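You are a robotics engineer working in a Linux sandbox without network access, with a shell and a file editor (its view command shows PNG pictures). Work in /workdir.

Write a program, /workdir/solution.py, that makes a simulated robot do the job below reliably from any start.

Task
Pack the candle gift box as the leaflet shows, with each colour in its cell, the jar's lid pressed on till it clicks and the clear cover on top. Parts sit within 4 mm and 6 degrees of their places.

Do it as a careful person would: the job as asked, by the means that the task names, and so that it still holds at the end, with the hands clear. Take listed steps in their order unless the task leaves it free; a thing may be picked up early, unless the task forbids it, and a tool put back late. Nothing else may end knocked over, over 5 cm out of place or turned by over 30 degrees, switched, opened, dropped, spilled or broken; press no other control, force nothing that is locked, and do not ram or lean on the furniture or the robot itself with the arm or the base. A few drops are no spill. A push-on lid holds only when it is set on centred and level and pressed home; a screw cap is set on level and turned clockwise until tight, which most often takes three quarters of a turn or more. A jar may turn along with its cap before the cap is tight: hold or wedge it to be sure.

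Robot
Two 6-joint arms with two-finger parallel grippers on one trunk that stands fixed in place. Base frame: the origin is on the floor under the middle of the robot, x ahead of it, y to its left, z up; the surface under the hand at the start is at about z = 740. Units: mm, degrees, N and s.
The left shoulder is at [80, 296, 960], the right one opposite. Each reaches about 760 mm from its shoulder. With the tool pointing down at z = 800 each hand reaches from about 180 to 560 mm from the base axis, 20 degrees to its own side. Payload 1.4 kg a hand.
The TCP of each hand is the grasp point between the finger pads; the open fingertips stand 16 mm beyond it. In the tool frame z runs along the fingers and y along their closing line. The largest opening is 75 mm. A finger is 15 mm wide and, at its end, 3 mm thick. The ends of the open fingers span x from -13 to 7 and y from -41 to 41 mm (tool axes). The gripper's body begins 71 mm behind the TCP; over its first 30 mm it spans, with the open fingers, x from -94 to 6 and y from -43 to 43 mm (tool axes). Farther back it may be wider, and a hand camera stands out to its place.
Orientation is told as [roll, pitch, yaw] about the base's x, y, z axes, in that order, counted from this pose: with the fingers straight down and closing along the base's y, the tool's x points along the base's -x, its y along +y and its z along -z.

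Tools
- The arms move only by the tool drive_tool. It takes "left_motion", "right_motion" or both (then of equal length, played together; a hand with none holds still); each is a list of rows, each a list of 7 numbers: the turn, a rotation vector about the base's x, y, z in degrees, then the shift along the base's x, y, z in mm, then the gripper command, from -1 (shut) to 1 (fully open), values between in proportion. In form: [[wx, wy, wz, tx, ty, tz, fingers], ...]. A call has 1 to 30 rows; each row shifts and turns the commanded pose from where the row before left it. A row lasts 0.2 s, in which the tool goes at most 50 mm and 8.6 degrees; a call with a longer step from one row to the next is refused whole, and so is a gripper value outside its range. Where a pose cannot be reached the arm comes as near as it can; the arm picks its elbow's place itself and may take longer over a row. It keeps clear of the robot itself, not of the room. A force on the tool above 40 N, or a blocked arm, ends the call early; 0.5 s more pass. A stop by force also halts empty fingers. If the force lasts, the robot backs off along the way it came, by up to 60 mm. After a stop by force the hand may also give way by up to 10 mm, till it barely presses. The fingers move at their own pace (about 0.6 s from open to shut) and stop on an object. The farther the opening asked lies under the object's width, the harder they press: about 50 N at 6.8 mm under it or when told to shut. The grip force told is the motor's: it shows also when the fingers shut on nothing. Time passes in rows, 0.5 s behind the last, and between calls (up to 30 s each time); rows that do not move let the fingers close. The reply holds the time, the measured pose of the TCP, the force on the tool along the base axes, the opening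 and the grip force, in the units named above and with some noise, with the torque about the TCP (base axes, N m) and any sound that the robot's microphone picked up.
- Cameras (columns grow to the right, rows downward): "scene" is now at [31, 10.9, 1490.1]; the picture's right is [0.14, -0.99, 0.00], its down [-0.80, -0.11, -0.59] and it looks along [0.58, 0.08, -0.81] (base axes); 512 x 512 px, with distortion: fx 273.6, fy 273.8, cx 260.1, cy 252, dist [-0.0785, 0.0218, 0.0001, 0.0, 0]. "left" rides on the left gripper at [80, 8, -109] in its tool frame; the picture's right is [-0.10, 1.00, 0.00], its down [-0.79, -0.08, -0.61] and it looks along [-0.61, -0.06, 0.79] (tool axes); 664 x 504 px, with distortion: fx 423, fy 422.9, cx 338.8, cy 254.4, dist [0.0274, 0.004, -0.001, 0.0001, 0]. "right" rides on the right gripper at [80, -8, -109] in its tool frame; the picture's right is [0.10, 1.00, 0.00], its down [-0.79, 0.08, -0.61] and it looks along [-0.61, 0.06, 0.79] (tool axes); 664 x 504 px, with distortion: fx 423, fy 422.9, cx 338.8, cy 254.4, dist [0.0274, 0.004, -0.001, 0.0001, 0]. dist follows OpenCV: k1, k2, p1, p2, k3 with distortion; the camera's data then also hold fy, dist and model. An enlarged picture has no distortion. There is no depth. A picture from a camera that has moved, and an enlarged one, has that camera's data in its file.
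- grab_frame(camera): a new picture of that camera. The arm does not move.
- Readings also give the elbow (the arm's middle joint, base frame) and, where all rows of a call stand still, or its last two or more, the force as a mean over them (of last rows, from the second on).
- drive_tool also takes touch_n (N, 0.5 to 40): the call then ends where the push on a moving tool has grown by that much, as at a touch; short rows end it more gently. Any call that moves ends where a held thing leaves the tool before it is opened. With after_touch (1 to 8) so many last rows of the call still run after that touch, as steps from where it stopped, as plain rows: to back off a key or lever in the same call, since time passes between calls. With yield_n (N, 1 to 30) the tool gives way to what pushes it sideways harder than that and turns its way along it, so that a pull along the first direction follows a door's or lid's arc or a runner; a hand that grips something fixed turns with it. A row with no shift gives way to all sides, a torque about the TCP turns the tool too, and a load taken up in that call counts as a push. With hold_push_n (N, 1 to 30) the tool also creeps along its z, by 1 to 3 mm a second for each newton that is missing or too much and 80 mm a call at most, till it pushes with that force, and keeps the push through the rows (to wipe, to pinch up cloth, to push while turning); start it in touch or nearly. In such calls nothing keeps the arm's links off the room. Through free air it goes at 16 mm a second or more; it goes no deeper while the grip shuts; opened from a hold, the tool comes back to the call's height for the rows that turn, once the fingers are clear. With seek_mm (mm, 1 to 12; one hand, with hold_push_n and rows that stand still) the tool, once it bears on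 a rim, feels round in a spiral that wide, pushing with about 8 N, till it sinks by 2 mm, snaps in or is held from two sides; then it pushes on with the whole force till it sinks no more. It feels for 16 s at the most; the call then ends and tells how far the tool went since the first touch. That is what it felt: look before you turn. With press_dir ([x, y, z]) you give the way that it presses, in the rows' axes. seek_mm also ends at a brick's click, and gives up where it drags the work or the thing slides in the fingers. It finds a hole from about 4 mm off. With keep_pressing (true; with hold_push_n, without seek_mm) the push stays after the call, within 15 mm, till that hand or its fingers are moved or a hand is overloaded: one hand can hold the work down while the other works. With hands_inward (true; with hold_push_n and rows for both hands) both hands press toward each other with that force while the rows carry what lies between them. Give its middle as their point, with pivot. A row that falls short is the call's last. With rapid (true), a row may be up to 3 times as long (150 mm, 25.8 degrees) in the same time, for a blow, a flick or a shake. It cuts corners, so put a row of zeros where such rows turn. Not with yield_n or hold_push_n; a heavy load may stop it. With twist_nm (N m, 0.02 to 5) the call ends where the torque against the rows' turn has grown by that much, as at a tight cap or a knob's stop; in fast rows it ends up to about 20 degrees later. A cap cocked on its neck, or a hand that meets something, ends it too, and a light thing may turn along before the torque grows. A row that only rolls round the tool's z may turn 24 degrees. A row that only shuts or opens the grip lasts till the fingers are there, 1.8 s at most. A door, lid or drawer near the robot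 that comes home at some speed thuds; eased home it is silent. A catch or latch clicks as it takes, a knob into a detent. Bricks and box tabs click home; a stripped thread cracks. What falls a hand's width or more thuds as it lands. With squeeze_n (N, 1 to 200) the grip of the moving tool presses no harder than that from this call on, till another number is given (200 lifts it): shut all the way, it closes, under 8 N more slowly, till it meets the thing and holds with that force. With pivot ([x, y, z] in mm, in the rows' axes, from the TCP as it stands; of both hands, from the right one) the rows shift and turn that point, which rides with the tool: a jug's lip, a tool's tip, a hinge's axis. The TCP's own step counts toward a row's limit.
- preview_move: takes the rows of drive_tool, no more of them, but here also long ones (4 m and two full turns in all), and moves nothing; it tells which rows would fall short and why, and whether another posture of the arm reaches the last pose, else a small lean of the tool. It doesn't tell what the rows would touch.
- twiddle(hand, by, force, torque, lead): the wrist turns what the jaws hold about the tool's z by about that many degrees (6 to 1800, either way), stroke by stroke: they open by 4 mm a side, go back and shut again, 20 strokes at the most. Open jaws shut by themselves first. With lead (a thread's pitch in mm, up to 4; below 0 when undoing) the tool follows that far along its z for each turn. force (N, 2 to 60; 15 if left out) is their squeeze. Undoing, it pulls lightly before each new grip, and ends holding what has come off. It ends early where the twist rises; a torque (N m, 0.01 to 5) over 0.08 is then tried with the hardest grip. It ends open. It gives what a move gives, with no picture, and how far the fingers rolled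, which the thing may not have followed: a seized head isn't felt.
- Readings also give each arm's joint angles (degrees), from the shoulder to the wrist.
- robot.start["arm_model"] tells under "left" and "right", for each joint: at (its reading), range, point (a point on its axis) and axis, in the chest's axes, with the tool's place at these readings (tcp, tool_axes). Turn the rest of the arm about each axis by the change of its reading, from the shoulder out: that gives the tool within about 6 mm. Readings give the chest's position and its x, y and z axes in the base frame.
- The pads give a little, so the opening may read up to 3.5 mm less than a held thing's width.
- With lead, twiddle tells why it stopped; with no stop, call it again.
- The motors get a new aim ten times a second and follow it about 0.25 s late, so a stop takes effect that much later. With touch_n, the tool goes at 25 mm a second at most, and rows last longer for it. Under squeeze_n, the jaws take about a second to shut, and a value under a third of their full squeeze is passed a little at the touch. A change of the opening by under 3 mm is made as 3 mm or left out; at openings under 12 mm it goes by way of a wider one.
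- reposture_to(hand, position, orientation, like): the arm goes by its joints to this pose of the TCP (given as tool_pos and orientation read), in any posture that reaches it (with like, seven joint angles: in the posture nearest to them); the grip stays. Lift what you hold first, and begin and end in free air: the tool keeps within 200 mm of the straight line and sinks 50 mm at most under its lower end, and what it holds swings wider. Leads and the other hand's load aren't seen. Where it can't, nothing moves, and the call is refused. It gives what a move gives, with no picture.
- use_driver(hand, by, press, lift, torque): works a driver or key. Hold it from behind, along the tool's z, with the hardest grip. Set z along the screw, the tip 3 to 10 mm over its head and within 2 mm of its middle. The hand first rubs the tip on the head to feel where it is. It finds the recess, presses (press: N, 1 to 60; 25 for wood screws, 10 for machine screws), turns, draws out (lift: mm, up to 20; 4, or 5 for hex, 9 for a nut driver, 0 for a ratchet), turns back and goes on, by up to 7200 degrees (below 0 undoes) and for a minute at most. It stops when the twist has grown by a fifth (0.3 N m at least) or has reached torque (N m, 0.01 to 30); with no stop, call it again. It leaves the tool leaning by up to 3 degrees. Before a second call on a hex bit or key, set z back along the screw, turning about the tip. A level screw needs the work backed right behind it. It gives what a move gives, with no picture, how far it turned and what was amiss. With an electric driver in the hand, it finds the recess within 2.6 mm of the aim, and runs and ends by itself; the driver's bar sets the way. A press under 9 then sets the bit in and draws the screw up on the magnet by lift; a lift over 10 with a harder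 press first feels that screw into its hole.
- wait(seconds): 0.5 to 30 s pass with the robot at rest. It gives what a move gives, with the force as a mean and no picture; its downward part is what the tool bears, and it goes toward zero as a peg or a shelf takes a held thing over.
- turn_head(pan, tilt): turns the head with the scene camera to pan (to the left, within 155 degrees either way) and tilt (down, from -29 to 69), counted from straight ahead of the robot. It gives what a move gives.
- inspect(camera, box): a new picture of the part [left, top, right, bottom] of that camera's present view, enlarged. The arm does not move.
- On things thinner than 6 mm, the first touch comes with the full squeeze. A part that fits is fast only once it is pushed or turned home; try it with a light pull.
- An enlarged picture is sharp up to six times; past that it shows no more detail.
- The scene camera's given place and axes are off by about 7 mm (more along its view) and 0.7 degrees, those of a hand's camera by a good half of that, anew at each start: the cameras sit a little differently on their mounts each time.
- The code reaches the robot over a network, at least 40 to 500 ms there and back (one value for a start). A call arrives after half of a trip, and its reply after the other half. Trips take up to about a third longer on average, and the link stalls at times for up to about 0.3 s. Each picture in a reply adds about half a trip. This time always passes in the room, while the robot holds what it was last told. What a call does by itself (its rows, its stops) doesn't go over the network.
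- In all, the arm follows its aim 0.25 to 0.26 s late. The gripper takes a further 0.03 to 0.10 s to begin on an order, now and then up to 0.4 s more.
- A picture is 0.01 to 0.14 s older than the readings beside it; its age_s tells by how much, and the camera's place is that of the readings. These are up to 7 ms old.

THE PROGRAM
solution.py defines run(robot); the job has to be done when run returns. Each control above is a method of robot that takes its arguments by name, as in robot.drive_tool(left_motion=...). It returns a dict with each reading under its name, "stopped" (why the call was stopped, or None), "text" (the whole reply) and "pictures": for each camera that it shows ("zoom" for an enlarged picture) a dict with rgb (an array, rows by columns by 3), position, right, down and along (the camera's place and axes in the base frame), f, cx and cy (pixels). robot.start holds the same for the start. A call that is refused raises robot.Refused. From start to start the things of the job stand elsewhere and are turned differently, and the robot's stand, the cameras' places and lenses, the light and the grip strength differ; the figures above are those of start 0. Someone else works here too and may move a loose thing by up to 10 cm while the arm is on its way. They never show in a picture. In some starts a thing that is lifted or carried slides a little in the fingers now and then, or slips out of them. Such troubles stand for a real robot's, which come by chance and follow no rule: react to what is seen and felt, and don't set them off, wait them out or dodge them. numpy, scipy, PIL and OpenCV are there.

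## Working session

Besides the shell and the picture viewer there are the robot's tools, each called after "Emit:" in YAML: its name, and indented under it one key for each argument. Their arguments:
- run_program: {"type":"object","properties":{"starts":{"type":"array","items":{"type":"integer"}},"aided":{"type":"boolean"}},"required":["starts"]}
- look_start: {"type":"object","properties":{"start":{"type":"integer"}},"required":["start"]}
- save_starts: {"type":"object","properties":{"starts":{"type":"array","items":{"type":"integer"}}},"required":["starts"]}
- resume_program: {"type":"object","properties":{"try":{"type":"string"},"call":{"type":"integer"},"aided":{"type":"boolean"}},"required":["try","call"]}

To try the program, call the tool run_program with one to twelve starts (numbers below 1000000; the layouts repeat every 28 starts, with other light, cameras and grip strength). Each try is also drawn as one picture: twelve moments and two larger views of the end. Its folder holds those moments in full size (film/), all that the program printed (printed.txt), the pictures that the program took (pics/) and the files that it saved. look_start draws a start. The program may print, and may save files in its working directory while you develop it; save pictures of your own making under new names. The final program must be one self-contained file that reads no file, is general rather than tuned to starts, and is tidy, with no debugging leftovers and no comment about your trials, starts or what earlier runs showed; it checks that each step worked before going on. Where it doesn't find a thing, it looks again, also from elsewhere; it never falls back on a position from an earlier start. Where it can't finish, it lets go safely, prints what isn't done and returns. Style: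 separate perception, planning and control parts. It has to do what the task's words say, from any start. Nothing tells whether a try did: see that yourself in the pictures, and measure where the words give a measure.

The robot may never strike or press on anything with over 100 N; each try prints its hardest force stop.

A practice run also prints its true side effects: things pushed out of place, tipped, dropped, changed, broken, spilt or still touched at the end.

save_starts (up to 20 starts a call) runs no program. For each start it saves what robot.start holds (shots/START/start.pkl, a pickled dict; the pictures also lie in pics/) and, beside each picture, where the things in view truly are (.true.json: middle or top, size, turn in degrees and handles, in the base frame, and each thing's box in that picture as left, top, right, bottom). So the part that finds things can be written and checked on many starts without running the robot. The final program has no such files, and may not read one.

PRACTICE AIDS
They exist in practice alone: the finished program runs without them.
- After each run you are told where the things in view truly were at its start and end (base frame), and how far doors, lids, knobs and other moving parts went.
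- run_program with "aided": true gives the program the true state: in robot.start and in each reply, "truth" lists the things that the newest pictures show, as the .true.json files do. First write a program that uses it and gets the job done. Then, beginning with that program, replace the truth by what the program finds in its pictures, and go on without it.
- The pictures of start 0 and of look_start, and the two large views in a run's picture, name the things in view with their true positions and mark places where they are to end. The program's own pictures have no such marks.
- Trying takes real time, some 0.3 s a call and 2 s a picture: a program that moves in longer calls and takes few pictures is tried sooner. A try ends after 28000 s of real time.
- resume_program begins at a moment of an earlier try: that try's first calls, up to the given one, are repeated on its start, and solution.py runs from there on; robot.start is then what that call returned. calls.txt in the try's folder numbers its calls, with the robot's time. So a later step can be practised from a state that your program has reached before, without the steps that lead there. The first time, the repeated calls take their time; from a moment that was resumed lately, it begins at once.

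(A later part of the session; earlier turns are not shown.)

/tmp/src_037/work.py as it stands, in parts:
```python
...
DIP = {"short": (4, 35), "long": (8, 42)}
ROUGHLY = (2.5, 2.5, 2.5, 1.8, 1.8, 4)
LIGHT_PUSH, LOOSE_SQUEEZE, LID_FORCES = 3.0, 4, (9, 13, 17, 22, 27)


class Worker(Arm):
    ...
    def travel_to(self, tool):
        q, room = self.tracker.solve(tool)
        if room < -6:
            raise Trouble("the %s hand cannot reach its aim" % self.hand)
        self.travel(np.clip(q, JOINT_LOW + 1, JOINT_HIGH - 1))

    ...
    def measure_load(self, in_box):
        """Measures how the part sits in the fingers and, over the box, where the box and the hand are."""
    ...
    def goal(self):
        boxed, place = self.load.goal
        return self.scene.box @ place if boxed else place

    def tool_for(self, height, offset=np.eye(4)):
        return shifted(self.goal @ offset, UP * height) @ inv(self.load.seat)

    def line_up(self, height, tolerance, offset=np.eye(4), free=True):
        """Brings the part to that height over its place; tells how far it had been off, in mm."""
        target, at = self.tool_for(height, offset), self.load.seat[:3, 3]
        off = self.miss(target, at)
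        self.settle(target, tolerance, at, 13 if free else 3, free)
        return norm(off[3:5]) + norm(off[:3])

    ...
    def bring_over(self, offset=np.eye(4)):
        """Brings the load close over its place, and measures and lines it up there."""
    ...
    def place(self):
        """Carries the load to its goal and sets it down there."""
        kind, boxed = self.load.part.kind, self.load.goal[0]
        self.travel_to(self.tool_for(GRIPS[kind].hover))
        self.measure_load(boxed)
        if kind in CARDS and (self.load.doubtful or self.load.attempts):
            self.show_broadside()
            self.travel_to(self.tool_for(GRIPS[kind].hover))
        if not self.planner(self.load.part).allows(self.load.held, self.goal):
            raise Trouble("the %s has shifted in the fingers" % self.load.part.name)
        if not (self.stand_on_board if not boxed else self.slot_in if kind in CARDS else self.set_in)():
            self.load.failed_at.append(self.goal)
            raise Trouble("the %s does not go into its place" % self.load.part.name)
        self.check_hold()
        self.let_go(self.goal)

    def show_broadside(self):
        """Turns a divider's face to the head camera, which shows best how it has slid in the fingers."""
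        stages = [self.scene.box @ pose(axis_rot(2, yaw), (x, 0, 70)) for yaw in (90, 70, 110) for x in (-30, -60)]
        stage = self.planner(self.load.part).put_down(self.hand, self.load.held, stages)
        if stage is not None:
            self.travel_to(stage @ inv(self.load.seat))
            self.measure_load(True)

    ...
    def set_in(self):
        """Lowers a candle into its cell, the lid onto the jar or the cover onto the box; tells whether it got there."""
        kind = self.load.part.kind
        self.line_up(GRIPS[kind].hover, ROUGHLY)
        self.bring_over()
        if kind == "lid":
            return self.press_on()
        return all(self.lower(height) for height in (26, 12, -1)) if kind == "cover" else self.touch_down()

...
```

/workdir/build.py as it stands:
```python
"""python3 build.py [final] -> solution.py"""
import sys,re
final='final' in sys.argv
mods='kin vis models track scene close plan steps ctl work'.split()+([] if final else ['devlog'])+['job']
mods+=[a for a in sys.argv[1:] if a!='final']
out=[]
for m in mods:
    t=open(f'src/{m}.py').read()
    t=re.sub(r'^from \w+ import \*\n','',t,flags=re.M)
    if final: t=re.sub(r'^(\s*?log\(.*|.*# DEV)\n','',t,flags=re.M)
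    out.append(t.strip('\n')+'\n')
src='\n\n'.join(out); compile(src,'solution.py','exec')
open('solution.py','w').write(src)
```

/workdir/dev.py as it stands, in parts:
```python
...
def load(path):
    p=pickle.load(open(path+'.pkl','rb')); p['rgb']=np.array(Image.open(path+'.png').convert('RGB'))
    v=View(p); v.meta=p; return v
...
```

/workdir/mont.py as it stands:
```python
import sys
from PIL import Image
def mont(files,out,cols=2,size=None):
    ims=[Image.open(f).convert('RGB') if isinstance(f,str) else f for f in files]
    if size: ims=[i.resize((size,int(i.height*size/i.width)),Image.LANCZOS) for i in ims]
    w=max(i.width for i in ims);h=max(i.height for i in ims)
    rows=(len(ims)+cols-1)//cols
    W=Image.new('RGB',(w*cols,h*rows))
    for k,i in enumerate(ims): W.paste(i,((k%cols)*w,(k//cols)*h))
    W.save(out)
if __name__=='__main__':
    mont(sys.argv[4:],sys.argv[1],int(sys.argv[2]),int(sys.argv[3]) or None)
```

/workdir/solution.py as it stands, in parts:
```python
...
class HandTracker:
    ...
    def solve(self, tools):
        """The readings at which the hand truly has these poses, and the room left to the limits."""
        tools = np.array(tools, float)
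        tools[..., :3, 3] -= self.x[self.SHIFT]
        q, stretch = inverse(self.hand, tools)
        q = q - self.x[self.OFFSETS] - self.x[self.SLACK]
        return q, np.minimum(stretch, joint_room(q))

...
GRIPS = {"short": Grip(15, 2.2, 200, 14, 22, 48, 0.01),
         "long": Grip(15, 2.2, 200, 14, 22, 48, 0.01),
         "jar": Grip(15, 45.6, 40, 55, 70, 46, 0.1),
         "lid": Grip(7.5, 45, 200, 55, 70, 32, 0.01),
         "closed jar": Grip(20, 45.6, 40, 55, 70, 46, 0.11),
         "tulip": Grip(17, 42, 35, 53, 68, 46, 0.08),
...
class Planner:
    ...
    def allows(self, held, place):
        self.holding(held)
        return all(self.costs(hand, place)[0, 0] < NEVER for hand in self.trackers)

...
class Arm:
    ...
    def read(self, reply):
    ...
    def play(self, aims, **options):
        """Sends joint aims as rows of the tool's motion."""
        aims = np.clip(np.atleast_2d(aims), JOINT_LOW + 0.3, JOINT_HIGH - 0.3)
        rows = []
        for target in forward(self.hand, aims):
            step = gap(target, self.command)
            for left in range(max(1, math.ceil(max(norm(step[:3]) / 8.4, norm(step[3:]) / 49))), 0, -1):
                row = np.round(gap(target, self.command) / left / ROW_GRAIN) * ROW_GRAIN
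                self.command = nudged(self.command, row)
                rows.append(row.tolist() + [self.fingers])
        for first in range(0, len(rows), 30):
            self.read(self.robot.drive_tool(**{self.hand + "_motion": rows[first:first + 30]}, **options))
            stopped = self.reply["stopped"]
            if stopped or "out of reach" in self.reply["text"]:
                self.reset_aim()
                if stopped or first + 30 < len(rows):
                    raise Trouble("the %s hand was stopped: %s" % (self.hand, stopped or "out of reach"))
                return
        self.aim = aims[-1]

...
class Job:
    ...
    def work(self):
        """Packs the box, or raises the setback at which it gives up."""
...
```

```bash
cd /workdir; python3 - <<'E'
p='src/work.py'; t=open(p).read()
def sub(a,b):
    global t
    assert t.count(a)==1,(t.count(a),a); t=t.replace(a,b)
sub('''    def line_up(self, height, tolerance, offset=np.eye(4), free=True):''',
'''    def arrival_height(self):
        """How high over its goal the load arrives; the cover keeps as far over the candles as the arm allows."""
        hover = GRIPS[self.load.part.kind].hover
        higher = hover + COVER_HEADROOM if self.load.part.kind == "cover" and self.load.goal[0] else ()
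        return next((height for height in higher if self.tracker.solve(self.tool_for(height))[1] > 4), hover)

    def line_up(self, height, tolerance, offset=np.eye(4), free=True):''')
sub('''        self.travel_to(self.tool_for(GRIPS[kind].hover))
        self.measure_load(boxed)
''','''        self.travel_to(self.tool_for(self.arrival_height()))
        self.measure_load(boxed)
''')
sub('''            self.show_broadside()
            self.travel_to(self.tool_for(GRIPS[kind].hover))
''','''            self.show_broadside()
            self.travel_to(self.tool_for(self.arrival_height()))
''')
sub('''        self.line_up(GRIPS[kind].hover, ROUGHLY)
        self.bring_over()''','''        self.line_up(self.arrival_height(), ROUGHLY)
        self.bring_over()''')
sub('''ROUGHLY = (2.5, 2.5, 2.5, 1.8, 1.8, 4)
''','''ROUGHLY = (2.5, 2.5, 2.5, 1.8, 1.8, 4)
COVER_HEADROOM = np.arange(32, 0, -4)
''')
open(p,'w').write(t)
E
python3 build.py final; python3 /tmp/lint.py; diff solution.py /tmp/final_037.py
```

```text
unused local board_edges eye
unused local leaflet_edges eye
unused def run
attrs never read set()
undefined set()
2673 lines; >120: 0 >130: 0 max 120
[]
2141d2140
< COVER_HEADROOM = np.arange(32, 0, -4)
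2313,2318d2311
<     def arrival_height(self):
<         """How high over its goal the load arrives; the cover keeps as far over the candles as the arm allows."""
<         hover = GRIPS[self.load.part.kind].hover
<         higher = hover + COVER_HEADROOM if self.load.part.kind == "cover" and self.load.goal[0] else ()
<         return next((height for height in higher if self.tracker.solve(self.tool_for(height))[1] > 4), hover)
< 
2363c2356
<         self.travel_to(self.tool_for(self.arrival_height()))
---
>         self.travel_to(self.tool_for(GRIPS[kind].hover))
2367c2360
<             self.travel_to(self.tool_for(self.arrival_height()))
---
>             self.travel_to(self.tool_for(GRIPS[kind].hover))
2416c2409
<         self.line_up(self.arrival_height(), ROUGHLY)
---
>         self.line_up(GRIPS[kind].hover, ROUGHLY)
```

Emit:
run_program:
  starts: [159,101,102,105,106,107,108,109,110,111,112,113]

```text
start 159: the program ran to its end; ended at 1056 s after 555 calls; force stops 0; side effects: none; picture: runs/038_start159/film.png
truly, at the start (base frame, mm): short card divider middle [583.0, 295.0, 766.0], turned 0.0 degrees; short card divider middle [583.0, 262.0, 766.0], turned 0.0 degrees; long card divider middle [583.0, 229.0, 766.0], turned 0.0 degrees; long card divider middle [583.0, 196.0, 766.0], turned 0.0 degrees; pink tulip gift candle middle [407.0, -59.0, 776.0], turned -55.0 degrees; pink tulip gift candle middle [487.0, -93.0, 776.0], turned 2.0 degrees; green tulip gift candle middle [516.0, -236.0, 776.0], turned -4.0 degrees; green tulip gift candle middle [460.0, -334.0, 776.0], turned 15.0 degrees; orange tulip gift candle middle [531.0, -299.0, 776.0], turned 162.0 degrees; orange tulip gift candle middle [436.0,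 105.0, 776.0], turned 142.0 degrees; blue tulip gift candle middle [541.0, -158.0, 776.0], turned 66.0 degrees; blue tulip gift candle middle [412.0, -135.0, 776.0], turned 37.0 degrees; white jar candle middle [373.0, -243.0, 768.0], turned 134.0 degrees; clear box cover middle [680.0, 451.0, 792.0], turned 5.0 degrees; wooden jar lid middle [642.0, -327.0, 757.0], turned 16.0 degrees
truly, at the end (base frame, mm): short card divider middle [517.0, 68.0, 771.0], turned -90.0 degrees; short card divider middle [579.0, 68.0, 771.0], turned -90.0 degrees; long card divider middle [548.0, 39.0, 771.0], turned 0.0 degrees; long card divider middle [547.0, 97.0, 771.0], turned 0.0 degrees; pink tulip gift candle middle [486.0, 126.0, 781.0], turned -30.0 degrees; pink tulip gift candle middle [608.0, 10.0, 781.0], turned 30.0 degrees; green tulip gift candle middle [487.0, 69.0, 781.0], turned 32.0 degrees; green tulip gift candle middle [611.0, 69.0, 781.0], turned 30.0 degrees; orange tulip gift candle middle [486.0, 11.0, 781.0], turned -148.0 degrees; orange tulip gift candle middle [609.0, 126.0, 781.0], turned 150.0 degrees; blue tulip gift candle middle [548.0, 9.0, 781.0], turned 90.0 degrees; blue tulip gift candle middle [547.0, 127.0, 781.0], turned 30.0 degrees; white jar candle middle [547.0, 68.0, 778.0], turned 147.0 degrees; clear box cover middle [547.0, 67.0, 799.0], turned -90.0 degrees; wooden jar lid middle [547.0, 68.0, 804.0], turned 27.0 degrees
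The gift box is packed.

start 101: the program ran to its end; ended at 955 s after 591 calls; force stops 0; side effects: none; picture: runs/038_start101/film.png
truly, at the start (base frame, mm): short card divider middle [483.0, 245.0, 766.0], turned 0.0 degrees; short card divider middle [483.0, 212.0, 766.0], turned 0.0 degrees; long card divider middle [483.0, 179.0, 766.0], turned 0.0 degrees; long card divider middle [483.0, 146.0, 766.0], turned 0.0 degrees; pink tulip gift candle middle [366.0, -191.0, 776.0], turned 67.0 degrees; pink tulip gift candle middle [414.0, -351.0, 776.0], turned 7.0 degrees; green tulip gift candle middle [319.0, -17.0, 776.0], turned -81.0 degrees; green tulip gift candle middle [312.0, -84.0, 776.0], turned -69.0 degrees; orange tulip gift candle middle [467.0, -285.0, 776.0], turned -66.0 degrees; orange tulip gift candle middle [339.0, -398.0, 776.0], turned -39.0 degrees; blue tulip gift candle middle [348.0, -325.0, 776.0], turned 92.0 degrees; blue tulip gift candle middle [443.0, -196.0, 776.0], turned 99.0 degrees; white jar candle middle [272.0, -184.0, 768.0], turned 116.0 degrees; clear box cover middle [531.0, 406.0, 794.0], turned -27.0 degrees; wooden jar lid middle [543.0, -389.0, 757.0], turned -132.0 degrees; shallow pink gift box middle [483.0, 15.0, 768.0], turned -90.0 degrees
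truly, at the end (base frame, mm): short card divider middle [513.0, 14.0, 771.0], turned -90.0 degrees; short card divider middle [451.0, 14.0, 771.0], turned -90.0 degrees; long card divider middle [482.0, -16.0, 771.0], turned 0.0 degrees; long card divider middle [482.0, 43.0, 771.0], turned 0.0 degrees; pink tulip gift candle middle [366.0, -191.0, 776.0], turned 67.0 degrees; pink tulip gift candle middle [414.0, -351.0, 776.0], turned 7.0 degrees; green tulip gift candle middle [319.0, -17.0, 776.0], turned -81.0 degrees; green tulip gift candle middle [312.0, -84.0, 776.0], turned -69.0 degrees; orange tulip gift candle middle [467.0, -285.0, 776.0], turned -66.0 degrees; orange tulip gift candle middle [339.0, -398.0, 776.0], turned -39.0 degrees; blue tulip gift candle middle [348.0, -325.0, 776.0], turned 92.0 degrees; blue tulip gift candle middle [443.0, -196.0, 776.0], turned 99.0 degrees; clear box cover middle [531.0, 406.0, 794.0], turned -27.0 degrees; wooden jar lid middle [543.0, -389.0, 757.0], turned -132.0 degrees
Stopped: the part for the next place cannot be found or reached.
Not in place: jar, lid, orange tulip, green tulip, pink tulip, blue tulip, blue tulip, pink tulip, green tulip, orange tulip, cover

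start 102: the program ran to its end; ended at 712 s after 421 calls; force stops 0; side effects: none; picture: runs/038_start102/film.png
truly, at the start (base frame, mm): short card divider middle [433.0, 345.0, 766.0], turned 0.0 degrees; short card divider middle [433.0, 312.0, 766.0], turned 0.0 degrees; long card divider middle [433.0, 279.0, 766.0], turned 0.0 degrees; long card divider middle [433.0, 246.0, 766.0], turned 0.0 degrees; pink tulip gift candle middle [270.0, 177.0, 776.0], turned 57.0 degrees; pink tulip gift candle middle [469.0, -154.0, 776.0], turned 148.0 degrees; green tulip gift candle middle [460.0, -294.0, 776.0], turned 53.0 degrees; green tulip gift candle middle [250.0, -261.0, 776.0], turned 85.0 degrees; orange tulip gift candle middle [361.0, -220.0, 776.0], turned 103.0 degrees; orange tulip gift candle middle [291.0, -110.0, 776.0], turned -59.0 degrees; blue tulip gift candle middle [253.0, 73.0, 776.0], turned -1.0 degrees; blue tulip gift candle middle [385.0, -37.0, 776.0], turned 26.0 degrees; white jar candle middle [367.0, -134.0, 773.0], turned -142.0 degrees; clear box cover middle [407.0, 497.0, 794.0], turned -138.0 degrees; shallow pink gift box middle [433.0, 115.0, 768.0], turned -90.0 degrees; gift box board middle [398.0, 140.0, 751.0], turned -90.0 degrees
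truly, at the end (base frame, mm): short card divider middle [401.0, 116.0, 771.0], turned -90.0 degrees; short card divider middle [463.0, 116.0, 771.0], turned -90.0 degrees; long card divider middle [432.0, 87.0, 771.0], turned 0.0 degrees; long card divider middle [433.0, 145.0, 771.0], turned 0.0 degrees; pink tulip gift candle middle [494.0, 58.0, 781.0], turned -30.0 degrees; pink tulip gift candle middle [370.0, 173.0, 781.0], turned 150.0 degrees; green tulip gift candle middle [493.0, 115.0, 781.0], turned 90.0 degrees; green tulip gift candle middle [372.0, 114.0, 781.0], turned -150.0 degrees; orange tulip gift candle middle [371.0, 57.0, 781.0], turned 150.0 degrees; orange tulip gift candle middle [494.0, 171.0, 781.0], turned -31.0 degrees; blue tulip gift candle middle [432.0, 58.0, 781.0], turned -89.0 degrees; blue tulip gift candle middle [433.0, 171.0, 781.0], turned 29.0 degrees; white jar candle middle [431.0, 115.0, 778.0], turned -142.0 degrees; clear box cover middle [433.0, 114.0, 799.0], turned 90.0 degrees; wooden jar lid middle [431.0, 115.0, 804.0], turned 1.0 degrees
The gift box is packed.

start 105: the program ran to its end; ended at 1062 s after 594 calls; force stops 0; side effects: none; picture: runs/038_start105/film.png
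truly, at the start (base frame, mm): short card divider middle [483.0, 345.0, 766.0], turned 0.0 degrees; short card divider middle [483.0, 312.0, 766.0], turned 0.0 degrees; long card divider middle [483.0, 279.0, 766.0], turned 0.0 degrees; long card divider middle [483.0, 246.0, 766.0], turned 0.0 degrees; pink tulip gift candle middle [338.0, 142.0, 776.0], turned -126.0 degrees; pink tulip gift candle middle [518.0, -111.0, 776.0], turned -90.0 degrees; green tulip gift candle middle [326.0, -269.0, 776.0], turned -153.0 degrees; green tulip gift candle middle [457.0, -22.0, 776.0], turned -10.0 degrees; orange tulip gift candle middle [389.0, -38.0, 776.0], turned 103.0 degrees; orange tulip gift candle middle [439.0, -107.0, 776.0], turned -100.0 degrees; blue tulip gift candle middle [579.0, -260.0, 776.0], turned 112.0 degrees; blue tulip gift candle middle [279.0, -79.0, 767.0], turned 64.0 degrees; white jar candle middle [280.0, -168.0, 769.0], turned -77.0 degrees; clear box cover middle [517.0, 506.0, 793.0], turned 86.0 degrees; wooden jar lid middle [400.0, -283.0, 757.0], turned -10.0 degrees; shallow pink gift box middle [483.0, 115.0, 768.0], turned -90.0 degrees
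truly, at the end (base frame, mm): short card divider middle [450.0, 115.0, 771.0], turned -90.0 degrees; short card divider middle [512.0, 114.0, 771.0], turned -90.0 degrees; long card divider middle [481.0, 86.0, 771.0], turned 0.0 degrees; long card divider middle [481.0, 143.0, 771.0], turned 0.0 degrees; pink tulip gift candle middle [543.0, 55.0, 781.0], turned -91.0 degrees; pink tulip gift candle middle [419.0, 175.0, 781.0], turned -90.0 degrees; green tulip gift candle middle [420.0, 115.0, 781.0], turned -150.0 degrees; green tulip gift candle middle [543.0, 115.0, 781.0], turned -30.0 degrees; orange tulip gift candle middle [544.0, 171.0, 781.0], turned 90.0 degrees; orange tulip gift candle middle [419.0, 58.0, 781.0], turned -90.0 degrees; blue tulip gift candle middle [482.0, 56.0, 781.0], turned 149.0 degrees; blue tulip gift candle middle [481.0, 172.0, 781.0], turned 89.0 degrees; white jar candle middle [482.0, 115.0, 778.0], turned -36.0 degrees; clear box cover middle [482.0, 116.0, 799.0], turned -90.0 degrees; wooden jar lid middle [482.0, 115.0, 804.0], turned 40.0 degrees
The gift box is packed.

start 106: the program ran to its end; ended at 943 s after 552 calls; force stops 0; side effects: none; picture: runs/038_start106/film.png
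truly, at the start (base frame, mm): short card divider middle [433.0, 345.0, 766.0], turned 0.0 degrees; short card divider middle [433.0, 312.0, 766.0], turned 0.0 degrees; long card divider middle [433.0, 279.0, 766.0], turned 0.0 degrees; long card divider middle [433.0, 246.0, 766.0], turned 0.0 degrees; pink tulip gift candle middle [266.0, 26.0, 776.0], turned 39.0 degrees; pink tulip gift candle middle [471.0, -215.0, 776.0], turned -81.0 degrees; green tulip gift candle middle [388.0, -35.0, 776.0], turned -90.0 degrees; green tulip gift candle middle [224.0, -194.0, 767.0], turned -6.0 degrees; orange tulip gift candle middle [322.0, -286.0, 776.0], turned 70.0 degrees; orange tulip gift candle middle [291.0, 112.0, 776.0], turned -162.0 degrees; blue tulip gift candle middle [255.0, -69.0, 776.0], turned -104.0 degrees; blue tulip gift candle middle [468.0, -35.0, 776.0], turned -90.0 degrees; white jar candle middle [313.0, -184.0, 773.0], turned 153.0 degrees; clear box cover middle [419.0, 572.0, 794.0], turned 82.0 degrees; wooden jar lid middle [404.0, -290.0, 757.0], turned 21.0 degrees; gift box board middle [398.0, 140.0, 751.0], turned -90.0 degrees
truly, at the end (base frame, mm): short card divider middle [401.0, 116.0, 771.0], turned -90.0 degrees; short card divider middle [463.0, 116.0, 771.0], turned -90.0 degrees; long card divider middle [431.0, 87.0, 771.0], turned 0.0 degrees; long card divider middle [432.0, 145.0, 771.0], turned 0.0 degrees; pink tulip gift candle middle [493.0, 56.0, 781.0], turned 89.0 degrees; pink tulip gift candle middle [373.0, 175.0, 781.0], turned -30.0 degrees; green tulip gift candle middle [494.0, 117.0, 781.0], turned -90.0 degrees; green tulip gift candle middle [370.0, 116.0, 781.0], turned 30.0 degrees;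 orange tulip gift candle middle [370.0, 57.0, 781.0], turned 90.0 degrees; orange tulip gift candle middle [494.0, 171.0, 781.0], turned -150.0 degrees; blue tulip gift candle middle [433.0, 58.0, 781.0], turned -150.0 degrees; blue tulip gift candle middle [432.0, 174.0, 781.0], turned -90.0 degrees; white jar candle middle [433.0, 117.0, 778.0], turned 166.0 degrees; clear box cover middle [433.0, 115.0, 799.0], turned -90.0 degrees; wooden jar lid middle [433.0, 117.0, 804.0], turned 71.0 degrees
The gift box is packed.

start 107: the program ran to its end; ended at 739 s after 424 calls; force stops 0; side effects: none; picture: runs/038_start107/film.png
truly, at the start (base frame, mm): short card divider middle [433.0, 195.0, 766.0], turned 0.0 degrees; short card divider middle [433.0, 162.0, 766.0], turned 0.0 degrees; long card divider middle [433.0, 129.0, 766.0], turned 0.0 degrees; long card divider middle [433.0, 96.0, 766.0], turned 0.0 degrees; pink tulip gift candle middle [344.0, -189.0, 776.0], turned -10.0 degrees; pink tulip gift candle middle [439.0, -212.0, 776.0], turned 61.0 degrees; green tulip gift candle middle [273.0, 134.0, 776.0], turned 27.0 degrees; green tulip gift candle middle [375.0, -323.0, 776.0], turned 136.0 degrees; orange tulip gift candle middle [283.0, -423.0, 776.0], turned -160.0 degrees; orange tulip gift candle middle [525.0, -417.0, 776.0], turned -144.0 degrees; blue tulip gift candle middle [292.0, -347.0, 776.0], turned -117.0 degrees; blue tulip gift candle middle [451.0, -403.0, 776.0], turned -3.0 degrees; white jar candle middle [227.0, -220.0, 768.0], turned -171.0 degrees; clear box cover middle [369.0, 397.0, 794.0], turned 78.0 degrees; wooden jar lid middle [388.0, -410.0, 757.0], turned 90.0 degrees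; shallow pink gift box middle [433.0, -35.0, 768.0], turned -90.0 degrees
truly, at the end (base frame, mm): short card divider middle [464.0, -35.0, 771.0], turned -90.0 degrees; short card divider middle [402.0, -35.0, 771.0], turned -90.0 degrees; long card divider middle [433.0, -65.0, 771.0], turned 0.0 degrees; long card divider middle [433.0, -6.0, 771.0], turned 0.0 degrees; pink tulip gift candle middle [372.0, 23.0, 781.0], turned 30.0 degrees; pink tulip gift candle middle [495.0, -92.0, 781.0], turned 89.0 degrees; green tulip gift candle middle [371.0, -35.0, 781.0], turned -29.0 degrees; green tulip gift candle middle [494.0, -37.0, 781.0], turned -150.0 degrees; orange tulip gift candle middle [372.0, -92.0, 781.0], turned -31.0 degrees; orange tulip gift candle middle [496.0, 22.0, 781.0], turned -90.0 degrees; blue tulip gift candle middle [434.0, 21.0, 781.0], turned 29.0 degrees; blue tulip gift candle middle [433.0, -93.0, 781.0], turned 30.0 degrees; white jar candle middle [434.0, -36.0, 778.0], turned -40.0 degrees; clear box cover middle [432.0, -36.0, 799.0], turned -90.0 degrees; wooden jar lid middle [434.0, -36.0, 804.0], turned 121.0 degrees
The gift box is packed.

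start 108: the program ran to its end; ended at 735 s after 440 calls; force stops 0; side effects: none; picture: runs/038_start108/film.png
truly, at the start (base frame, mm): short card divider middle [483.0, 195.0, 766.0], turned 0.0 degrees; short card divider middle [483.0, 162.0, 766.0], turned 0.0 degrees; long card divider middle [483.0, 129.0, 766.0], turned 0.0 degrees; long card divider middle [483.0, 96.0, 766.0], turned 0.0 degrees; pink tulip gift candle middle [555.0, -407.0, 776.0], turned 88.0 degrees; pink tulip gift candle middle [340.0, -417.0, 776.0], turned -63.0 degrees; green tulip gift candle middle [329.0, -349.0, 776.0], turned 2.0 degrees; green tulip gift candle middle [323.0, -186.0, 776.0], turned 59.0 degrees; orange tulip gift candle middle [518.0, -337.0, 776.0], turned -90.0 degrees; orange tulip gift candle middle [401.0, -185.0, 776.0], turned -44.0 degrees; blue tulip gift candle middle [306.0, -84.0, 776.0], turned 155.0 degrees; blue tulip gift candle middle [441.0, -362.0, 776.0], turned -140.0 degrees; white jar candle middle [438.0, -261.0, 773.0], turned -90.0 degrees; clear box cover middle [439.0, 415.0, 794.0], turned -96.0 degrees; wooden jar lid middle [429.0, -446.0, 757.0], turned 142.0 degrees
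truly, at the end (base frame, mm): short card divider middle [512.0, -34.0, 771.0], turned -90.0 degrees; short card divider middle [451.0, -34.0, 771.0], turned -90.0 degrees; long card divider middle [481.0, -63.0, 771.0], turned 0.0 degrees; long card divider middle [482.0, -6.0, 771.0], turned 0.0 degrees; pink tulip gift candle middle [543.0, -91.0, 781.0], turned 151.0 degrees; pink tulip gift candle middle [421.0, 23.0, 781.0], turned 30.0 degrees; green tulip gift candle middle [545.0, -33.0, 781.0], turned 90.0 degrees; green tulip gift candle middle [419.0, -34.0, 781.0], turned 90.0 degrees; orange tulip gift candle middle [422.0, -92.0, 781.0], turned -30.0 degrees; orange tulip gift candle middle [544.0, 22.0, 781.0], turned -30.0 degrees; blue tulip gift candle middle [482.0, 25.0, 781.0], turned 151.0 degrees; blue tulip gift candle middle [483.0, -93.0, 781.0], turned -90.0 degrees; white jar candle middle [482.0, -33.0, 778.0], turned -39.0 degrees; clear box cover middle [483.0, -35.0, 799.0], turned 90.0 degrees; wooden jar lid middle [482.0, -33.0, 804.0], turned -167.0 degrees
The gift box is packed.

start 109: the program ran to its end; ended at 1117 s after 632 calls; force stops 0; side effects: none; picture: runs/038_start109/film.png
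truly, at the start (base frame, mm): short card divider middle [533.0, 245.0, 766.0], turned 0.0 degrees; short card divider middle [533.0, 212.0, 766.0], turned 0.0 degrees; long card divider middle [533.0, 179.0, 766.0], turned 0.0 degrees; long card divider middle [533.0, 146.0, 766.0], turned 0.0 degrees; pink tulip gift candle middle [498.0, -197.0, 776.0], turned -83.0 degrees; pink tulip gift candle middle [328.0, -172.0, 767.0], turned -101.0 degrees; green tulip gift candle middle [574.0, -135.0, 776.0], turned 159.0 degrees; green tulip gift candle middle [559.0, -294.0, 776.0], turned 140.0 degrees; orange tulip gift candle middle [358.0, -35.0, 776.0], turned 24.0 degrees; orange tulip gift candle middle [408.0, -211.0, 776.0], turned -90.0 degrees; blue tulip gift candle middle [529.0, -366.0, 776.0], turned -107.0 degrees; blue tulip gift candle middle [420.0, -357.0, 776.0], turned -149.0 degrees; white jar candle middle [332.0, -322.0, 769.0], turned 60.0 degrees; clear box cover middle [557.0, 419.0, 794.0], turned 163.0 degrees; wooden jar lid middle [576.0, -218.0, 757.0], turned 167.0 degrees
truly, at the end (base frame, mm): short card divider middle [497.0, 16.0, 771.0], turned -90.0 degrees; short card divider middle [559.0, 16.0, 771.0], turned -90.0 degrees; long card divider middle [528.0, -13.0, 771.0], turned 0.0 degrees; long card divider middle [528.0, 45.0, 771.0], turned 0.0 degrees; pink tulip gift candle middle [590.0, -43.0, 781.0], turned -30.0 degrees; pink tulip gift candle middle [468.0, 73.0, 781.0], turned -90.0 degrees; green tulip gift candle middle [590.0, 15.0, 781.0], turned -150.0 degrees; green tulip gift candle middle [467.0, 15.0, 781.0], turned -150.0 degrees; orange tulip gift candle middle [591.0, 73.0, 781.0], turned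 30.0 degrees; orange tulip gift candle middle [468.0, -43.0, 781.0], turned -30.0 degrees; blue tulip gift candle middle [530.0, -41.0, 781.0], turned -29.0 degrees; blue tulip gift candle middle [529.0, 73.0, 781.0], turned -89.0 degrees; white jar candle middle [528.0, 16.0, 778.0], turned 40.0 degrees; clear box cover middle [529.0, 16.0, 799.0], turned 90.0 degrees; wooden jar lid middle [528.0, 16.0, 804.0], turned 168.0 degrees
The gift box is packed.

start 110: the program ran to its end; ended at 1024 s after 601 calls; force stops 0; side effects: none; picture: runs/038_start110/film.png
truly, at the start (base frame, mm): short card divider middle [583.0, 295.0, 766.0], turned 0.0 degrees; short card divider middle [583.0, 262.0, 766.0], turned 0.0 degrees; long card divider middle [583.0, 229.0, 766.0], turned 0.0 degrees; long card divider middle [583.0, 196.0, 766.0], turned 0.0 degrees; pink tulip gift candle middle [376.0, -222.0, 767.0], turned 147.0 degrees; pink tulip gift candle middle [458.0, -84.0, 776.0], turned -164.0 degrees; green tulip gift candle middle [528.0, -408.0, 760.0], turned -18.0 degrees; green tulip gift candle middle [477.0, -167.0, 776.0], turned -102.0 degrees; orange tulip gift candle middle [556.0, -196.0, 776.0], turned 176.0 degrees; orange tulip gift candle middle [377.0, -110.0, 767.0], turned 165.0 degrees; blue tulip gift candle middle [552.0, -132.0, 776.0], turned -88.0 degrees; blue tulip gift candle middle [627.0, -310.0, 776.0], turned 54.0 degrees; white jar candle middle [374.0, -19.0, 768.0], turned 86.0 degrees; clear box cover middle [521.0, 463.0, 794.0], turned 110.0 degrees; wooden jar lid middle [430.0, -302.0, 757.0], turned -155.0 degrees
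truly, at the end (base frame, mm): short card divider middle [516.0, 69.0, 771.0], turned -90.0 degrees; short card divider middle [578.0, 69.0, 771.0], turned -90.0 degrees; long card divider middle [547.0, 41.0, 771.0], turned 0.0 degrees; long card divider middle [547.0, 98.0, 771.0], turned 0.0 degrees; pink tulip gift candle middle [609.0, 12.0, 781.0], turned 149.0 degrees; pink tulip gift candle middle [486.0, 125.0, 781.0], turned -151.0 degrees; green tulip gift candle middle [486.0, 69.0, 781.0], turned 90.0 degrees; green tulip gift candle middle [609.0, 69.0, 781.0], turned -90.0 degrees; orange tulip gift candle middle [486.0, 11.0, 781.0], turned -149.0 degrees; orange tulip gift candle middle [608.0, 126.0, 781.0], turned 150.0 degrees; blue tulip gift candle middle [547.0, 128.0, 781.0], turned -90.0 degrees; blue tulip gift candle middle [548.0, 11.0, 781.0], turned 90.0 degrees; white jar candle middle [548.0, 69.0, 778.0], turned 35.0 degrees; clear box cover middle [548.0, 68.0, 799.0], turned 90.0 degrees; wooden jar lid middle [548.0, 69.0, 804.0], turned -114.0 degrees
The gift box is packed.

start 111: the program ran to its end; ended at 829 s after 501 calls; force stops 0; side effects: none; picture: runs/038_start111/film.png
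truly, at the start (base frame, mm): short card divider middle [483.0, 345.0, 766.0], turned 0.0 degrees; short card divider middle [483.0, 312.0, 766.0], turned 0.0 degrees; long card divider middle [483.0, 279.0, 766.0], turned 0.0 degrees; long card divider middle [483.0, 246.0, 766.0], turned 0.0 degrees; pink tulip gift candle middle [337.0, 25.0, 776.0], turned -146.0 degrees; pink tulip gift candle middle [491.0, -162.0, 776.0], turned -63.0 degrees; green tulip gift candle middle [405.0, -201.0, 776.0], turned -21.0 degrees; green tulip gift candle middle [278.0, -44.0, 767.0], turned -180.0 degrees; orange tulip gift candle middle [348.0, -272.0, 776.0], turned -7.0 degrees; orange tulip gift candle middle [555.0, -291.0, 776.0], turned 119.0 degrees; blue tulip gift candle middle [310.0, -191.0, 776.0], turned 26.0 degrees; blue tulip gift candle middle [518.0, -35.0, 776.0], turned -90.0 degrees; white jar candle middle [363.0, -77.0, 773.0], turned 46.0 degrees; clear box cover middle [545.0, 516.0, 793.0], turned 92.0 degrees; wooden jar lid middle [445.0, -309.0, 754.0], turned 158.0 degrees; gift box board middle [448.0, 140.0, 751.0], turned -90.0 degrees
truly, at the end (base frame, mm): short card divider middle [450.0, 115.0, 771.0], turned -90.0 degrees; short card divider middle [512.0, 115.0, 771.0], turned -90.0 degrees; long card divider middle [481.0, 144.0, 771.0], turned 0.0 degrees; long card divider middle [481.0, 86.0, 771.0], turned 0.0 degrees; pink tulip gift candle middle [545.0, 56.0, 781.0], turned -151.0 degrees; pink tulip gift candle middle [420.0, 173.0, 781.0], turned -30.0 degrees; green tulip gift candle middle [419.0, 116.0, 781.0], turned 30.0 degrees; green tulip gift candle middle [544.0, 114.0, 781.0], turned -150.0 degrees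; orange tulip gift candle middle [542.0, 172.0, 781.0], turned 30.0 degrees; orange tulip gift candle middle [420.0, 57.0, 781.0], turned 150.0 degrees; blue tulip gift candle middle [482.0, 174.0, 781.0], turned 29.0 degrees; blue tulip gift candle middle [482.0, 58.0, 781.0], turned -90.0 degrees; white jar candle middle [481.0, 114.0, 778.0], turned 46.0 degrees; clear box cover middle [482.0, 114.0, 799.0], turned -90.0 degrees; wooden jar lid middle [481.0, 114.0, 804.0], turned -53.0 degrees
The gift box is packed.

start 112: the program ran to its end; ended at 894 s after 520 calls; force stops 0; side effects: none; picture: runs/038_start112/film.png
truly, at the start (base frame, mm): short card divider middle [483.0, 245.0, 766.0], turned 0.0 degrees; short card divider middle [483.0, 212.0, 766.0], turned 0.0 degrees; long card divider middle [483.0, 179.0, 766.0], turned 0.0 degrees; long card divider middle [483.0, 146.0, 766.0], turned 0.0 degrees; pink tulip gift candle middle [534.0, -355.0, 776.0], turned 131.0 degrees; pink tulip gift candle middle [327.0, -172.0, 776.0], turned 146.0 degrees; green tulip gift candle middle [342.0, 179.0, 776.0], turned -109.0 degrees; green tulip gift candle middle [369.0, -352.0, 776.0], turned 131.0 degrees; orange tulip gift candle middle [508.0, -228.0, 776.0], turned -141.0 degrees; orange tulip gift candle middle [342.0, -32.0, 776.0], turned 176.0 degrees; blue tulip gift candle middle [311.0, -279.0, 776.0], turned 117.0 degrees; blue tulip gift candle middle [518.0, -135.0, 776.0], turned -90.0 degrees; white jar candle middle [403.0, -194.0, 773.0], turned -4.0 degrees; clear box cover middle [412.0, 436.0, 794.0], turned 82.0 degrees; wooden jar lid middle [438.0, -360.0, 757.0], turned 90.0 degrees; gift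 box board middle [448.0, 40.0, 751.0], turned -90.0 degrees
truly, at the end (base frame, mm): short card divider middle [512.0, 16.0, 771.0], turned -90.0 degrees; short card divider middle [450.0, 16.0, 771.0], turned -90.0 degrees; long card divider middle [481.0, -13.0, 771.0], turned 0.0 degrees; long card divider middle [482.0, 45.0, 771.0], turned 0.0 degrees; pink tulip gift candle middle [543.0, -43.0, 781.0], turned 150.0 degrees; pink tulip gift candle middle [421.0, 73.0, 781.0], turned 150.0 degrees; green tulip gift candle middle [418.0, 16.0, 781.0], turned -151.0 degrees; green tulip gift candle middle [542.0, 14.0, 781.0], turned -151.0 degrees; orange tulip gift candle middle [420.0, -42.0, 781.0], turned -91.0 degrees; orange tulip gift candle middle [543.0, 71.0, 781.0], turned -151.0 degrees; blue tulip gift candle middle [481.0, -42.0, 781.0], turned -151.0 degrees; blue tulip gift candle middle [483.0, 75.0, 781.0], turned -91.0 degrees; white jar candle middle [482.0, 17.0, 778.0], turned 25.0 degrees; clear box cover middle [483.0, 17.0, 799.0], turned -90.0 degrees; wooden jar lid middle [482.0, 17.0, 804.0], turned 140.0 degrees
The gift box is packed.

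start 113: the program ran to its end; ended at 934 s after 553 calls; force stops 0; side effects: none; picture: runs/038_start113/film.png
truly, at the start (base frame, mm): short card divider middle [433.0, 195.0, 766.0], turned 0.0 degrees; short card divider middle [433.0, 162.0, 766.0], turned 0.0 degrees; long card divider middle [433.0, 129.0, 766.0], turned 0.0 degrees; long card divider middle [433.0, 96.0, 766.0], turned 0.0 degrees; pink tulip gift candle middle [251.0, 1.0, 776.0], turned -148.0 degrees; pink tulip gift candle middle [506.0, -496.0, 760.0], turned 28.0 degrees; green tulip gift candle middle [292.0, -128.0, 776.0], turned 105.0 degrees; green tulip gift candle middle [509.0, -432.0, 776.0], turned 4.0 degrees; orange tulip gift candle middle [464.0, -249.0, 776.0], turned -155.0 degrees; orange tulip gift candle middle [288.0, -231.0, 776.0], turned 127.0 degrees; blue tulip gift candle middle [377.0, -273.0, 776.0], turned 9.0 degrees; blue tulip gift candle middle [468.0, -185.0, 776.0], turned -90.0 degrees; white jar candle middle [383.0, -189.0, 773.0], turned 10.0 degrees; clear box cover middle [509.0, 395.0, 792.0], turned -165.0 degrees; wooden jar lid middle [304.0, -455.0, 755.0], turned 17.0 degrees; shallow pink gift box middle [433.0, -35.0, 768.0], turned -90.0 degrees
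truly, at the end (base frame, mm): short card divider middle [465.0, -34.0, 771.0], turned -90.0 degrees; short card divider middle [403.0, -34.0, 771.0], turned -90.0 degrees; long card divider middle [433.0, -64.0, 771.0], turned 0.0 degrees; long card divider middle [433.0, -5.0, 771.0], turned 0.0 degrees; pink tulip gift candle middle [496.0, -92.0, 781.0], turned 150.0 degrees; pink tulip gift candle middle [372.0, 24.0, 781.0], turned 150.0 degrees; green tulip gift candle middle [372.0, -33.0, 781.0], turned 90.0 degrees; green tulip gift candle middle [496.0, -34.0, 781.0], turned 90.0 degrees; orange tulip gift candle middle [496.0, 25.0, 781.0], turned -150.0 degrees; orange tulip gift candle middle [372.0, -91.0, 781.0], turned 90.0 degrees; blue tulip gift candle middle [435.0, -92.0, 781.0], turned 30.0 degrees; blue tulip gift candle middle [435.0, 24.0, 781.0], turned -30.0 degrees; white jar candle middle [433.0, -33.0, 778.0], turned 42.0 degrees; clear box cover middle [435.0, -35.0, 799.0], turned 90.0 degrees; wooden jar lid middle [433.0, -33.0, 804.0], turned 139.0 degrees
The gift box is packed.
```

```bash
cd /workdir; cp solution.py /tmp/final_038.py; rm -rf /tmp/src_038; cp -r src /tmp/src_038; D=runs/038_start101; grep -n reposture $D/calls.txt; ls $D/pics | grep -v json | awk -F_ '$1>=150 && $1<=300' | tr '\n' ' '; sed -n 170,235p $D/calls.txt | sed 's/drive_tool/d/' | tr '\n' ';'
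```

```text
1:1 0.9 s reposture_to
3:3 5.6 s reposture_to
170:170 320.5 s reposture_to
150_zoom.png 157_zoom.png 158_zoom.png 159_zoom.png 163_left.png 166_left.png 172_left.png 173_zoom.png 175_left.png 176_zoom.png 183_left.png 184_zoom.png 191_zoom.png 192_zoom.png 193_zoom.png 198_left.png 201_left.png 209_zoom.png 210_zoom.png 211_zoom.png 212_zoom.png 213_zoom.png 214_zoom.png 215_zoom.png 216_zoom.png 217_zoom.png 218_zoom.png 221_left.png 223_left.png 226_left.png 230_right.png 232_right.png 234_right.png 237_zoom.png 238_zoom.png 239_zoom.png 240_zoom.png 241_zoom.png 242_zoom.png 243_zoom.png 244_zoom.png 245_zoom.png 246_zoom.png 249_left.png 251_left.png 253_left.png 258_right.png 260_right.png 262_right.png 264_zoom.png 265_zoom.png 266_zoom.png 267_zoom.png 268_zoom.png 269_zoom.png 270_zoom.png 271_zoom.png 273_zoom.png 274_zoom.png 277_left.png 279_left.png 281_left.png 286_right.png 288_right.png 290_right.png 292_zoom.png 293_zoom.png 294_zoom.png 295_zoom.png 296_zoom.png 297_zoom.png 298_zoom.png 299_zoom.png 300_zoom.png 170 320.5 s reposture_to;171 327.3 s d;172 328.9 s d;173 329.2 s inspect;174 329.6 s inspect;175 329.9 s inspect;176 330.6 s inspect;177 331.0 s inspect;178 331.4 s inspect;179 331.8 s inspect;180 332.1 s inspect;181 332.5 s inspect;182 332.9 s inspect;183 335.2 s d;184 340.2 s d;185 340.4 s grab_frame;186 343.7 s d;187 344.0 s grab_frame;188 347.1 s d;189 347.3 s grab_frame;190 351.2 s d;191 352.4 s d;192 357.3 s d;193 357.6 s grab_frame;194 360.8 s d;195 361.1 s grab_frame;196 364.2 s d;197 364.4 s grab_frame;198 368.3 s d;199 368.8 s inspect;200 369.2 s inspect;201 369.6 s inspect;202 370.4 s inspect;203 370.8 s inspect;204 371.1 s inspect;205 371.5 s inspect;206 371.8 s inspect;207 372.2 s inspect;208 372.6 s inspect;209 374.3 s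 d;210 379.2 s d;211 379.5 s grab_frame;212 382.8 s d;213 383.0 s grab_frame;214 386.1 s d;215 386.3 s grab_frame;216 390.2 s d;217 391.4 s d;218 396.3 s d;219 396.6 s grab_frame;220 399.9 s d;221 400.1 s grab_frame;222 403.2 s d;223 403.5 s grab_frame;224 407.4 s d;225 407.9 s inspect;226 408.3 s inspect;227 408.6 s inspect;228 409.4 s inspect;229 409.8 s inspect;230 410.1 s inspect;231 410.5 s inspect;232 410.9 s inspect;233 411.2 s inspect;234 411.6 s inspect;235 413.3 s d;
```

```bash
cd /workdir; P=runs/038_start101/pics; sed -n 155,171p runs/038_start101/calls.txt | sed 's/drive_tool/d/' | tr '\n' ';'; python3 mont.py /tmp/m.png 3 500 $P/192_zoom.png $P/198_left.png $P/201_left.png $P/210_zoom.png $P/217_zoom.png $P/230_right.png
```

```text
155 290.5 s d;156 296.7 s d;157 296.9 s inspect;158 297.4 s inspect;159 297.7 s inspect;160 299.7 s d;161 306.5 s d;162 308.0 s d;163 308.3 s grab_frame;164 310.0 s d;165 313.0 s d;166 313.2 s grab_frame;167 314.6 s d;168 317.5 s d;169 319.6 s d;170 320.5 s reposture_to;171 327.3 s d;
```

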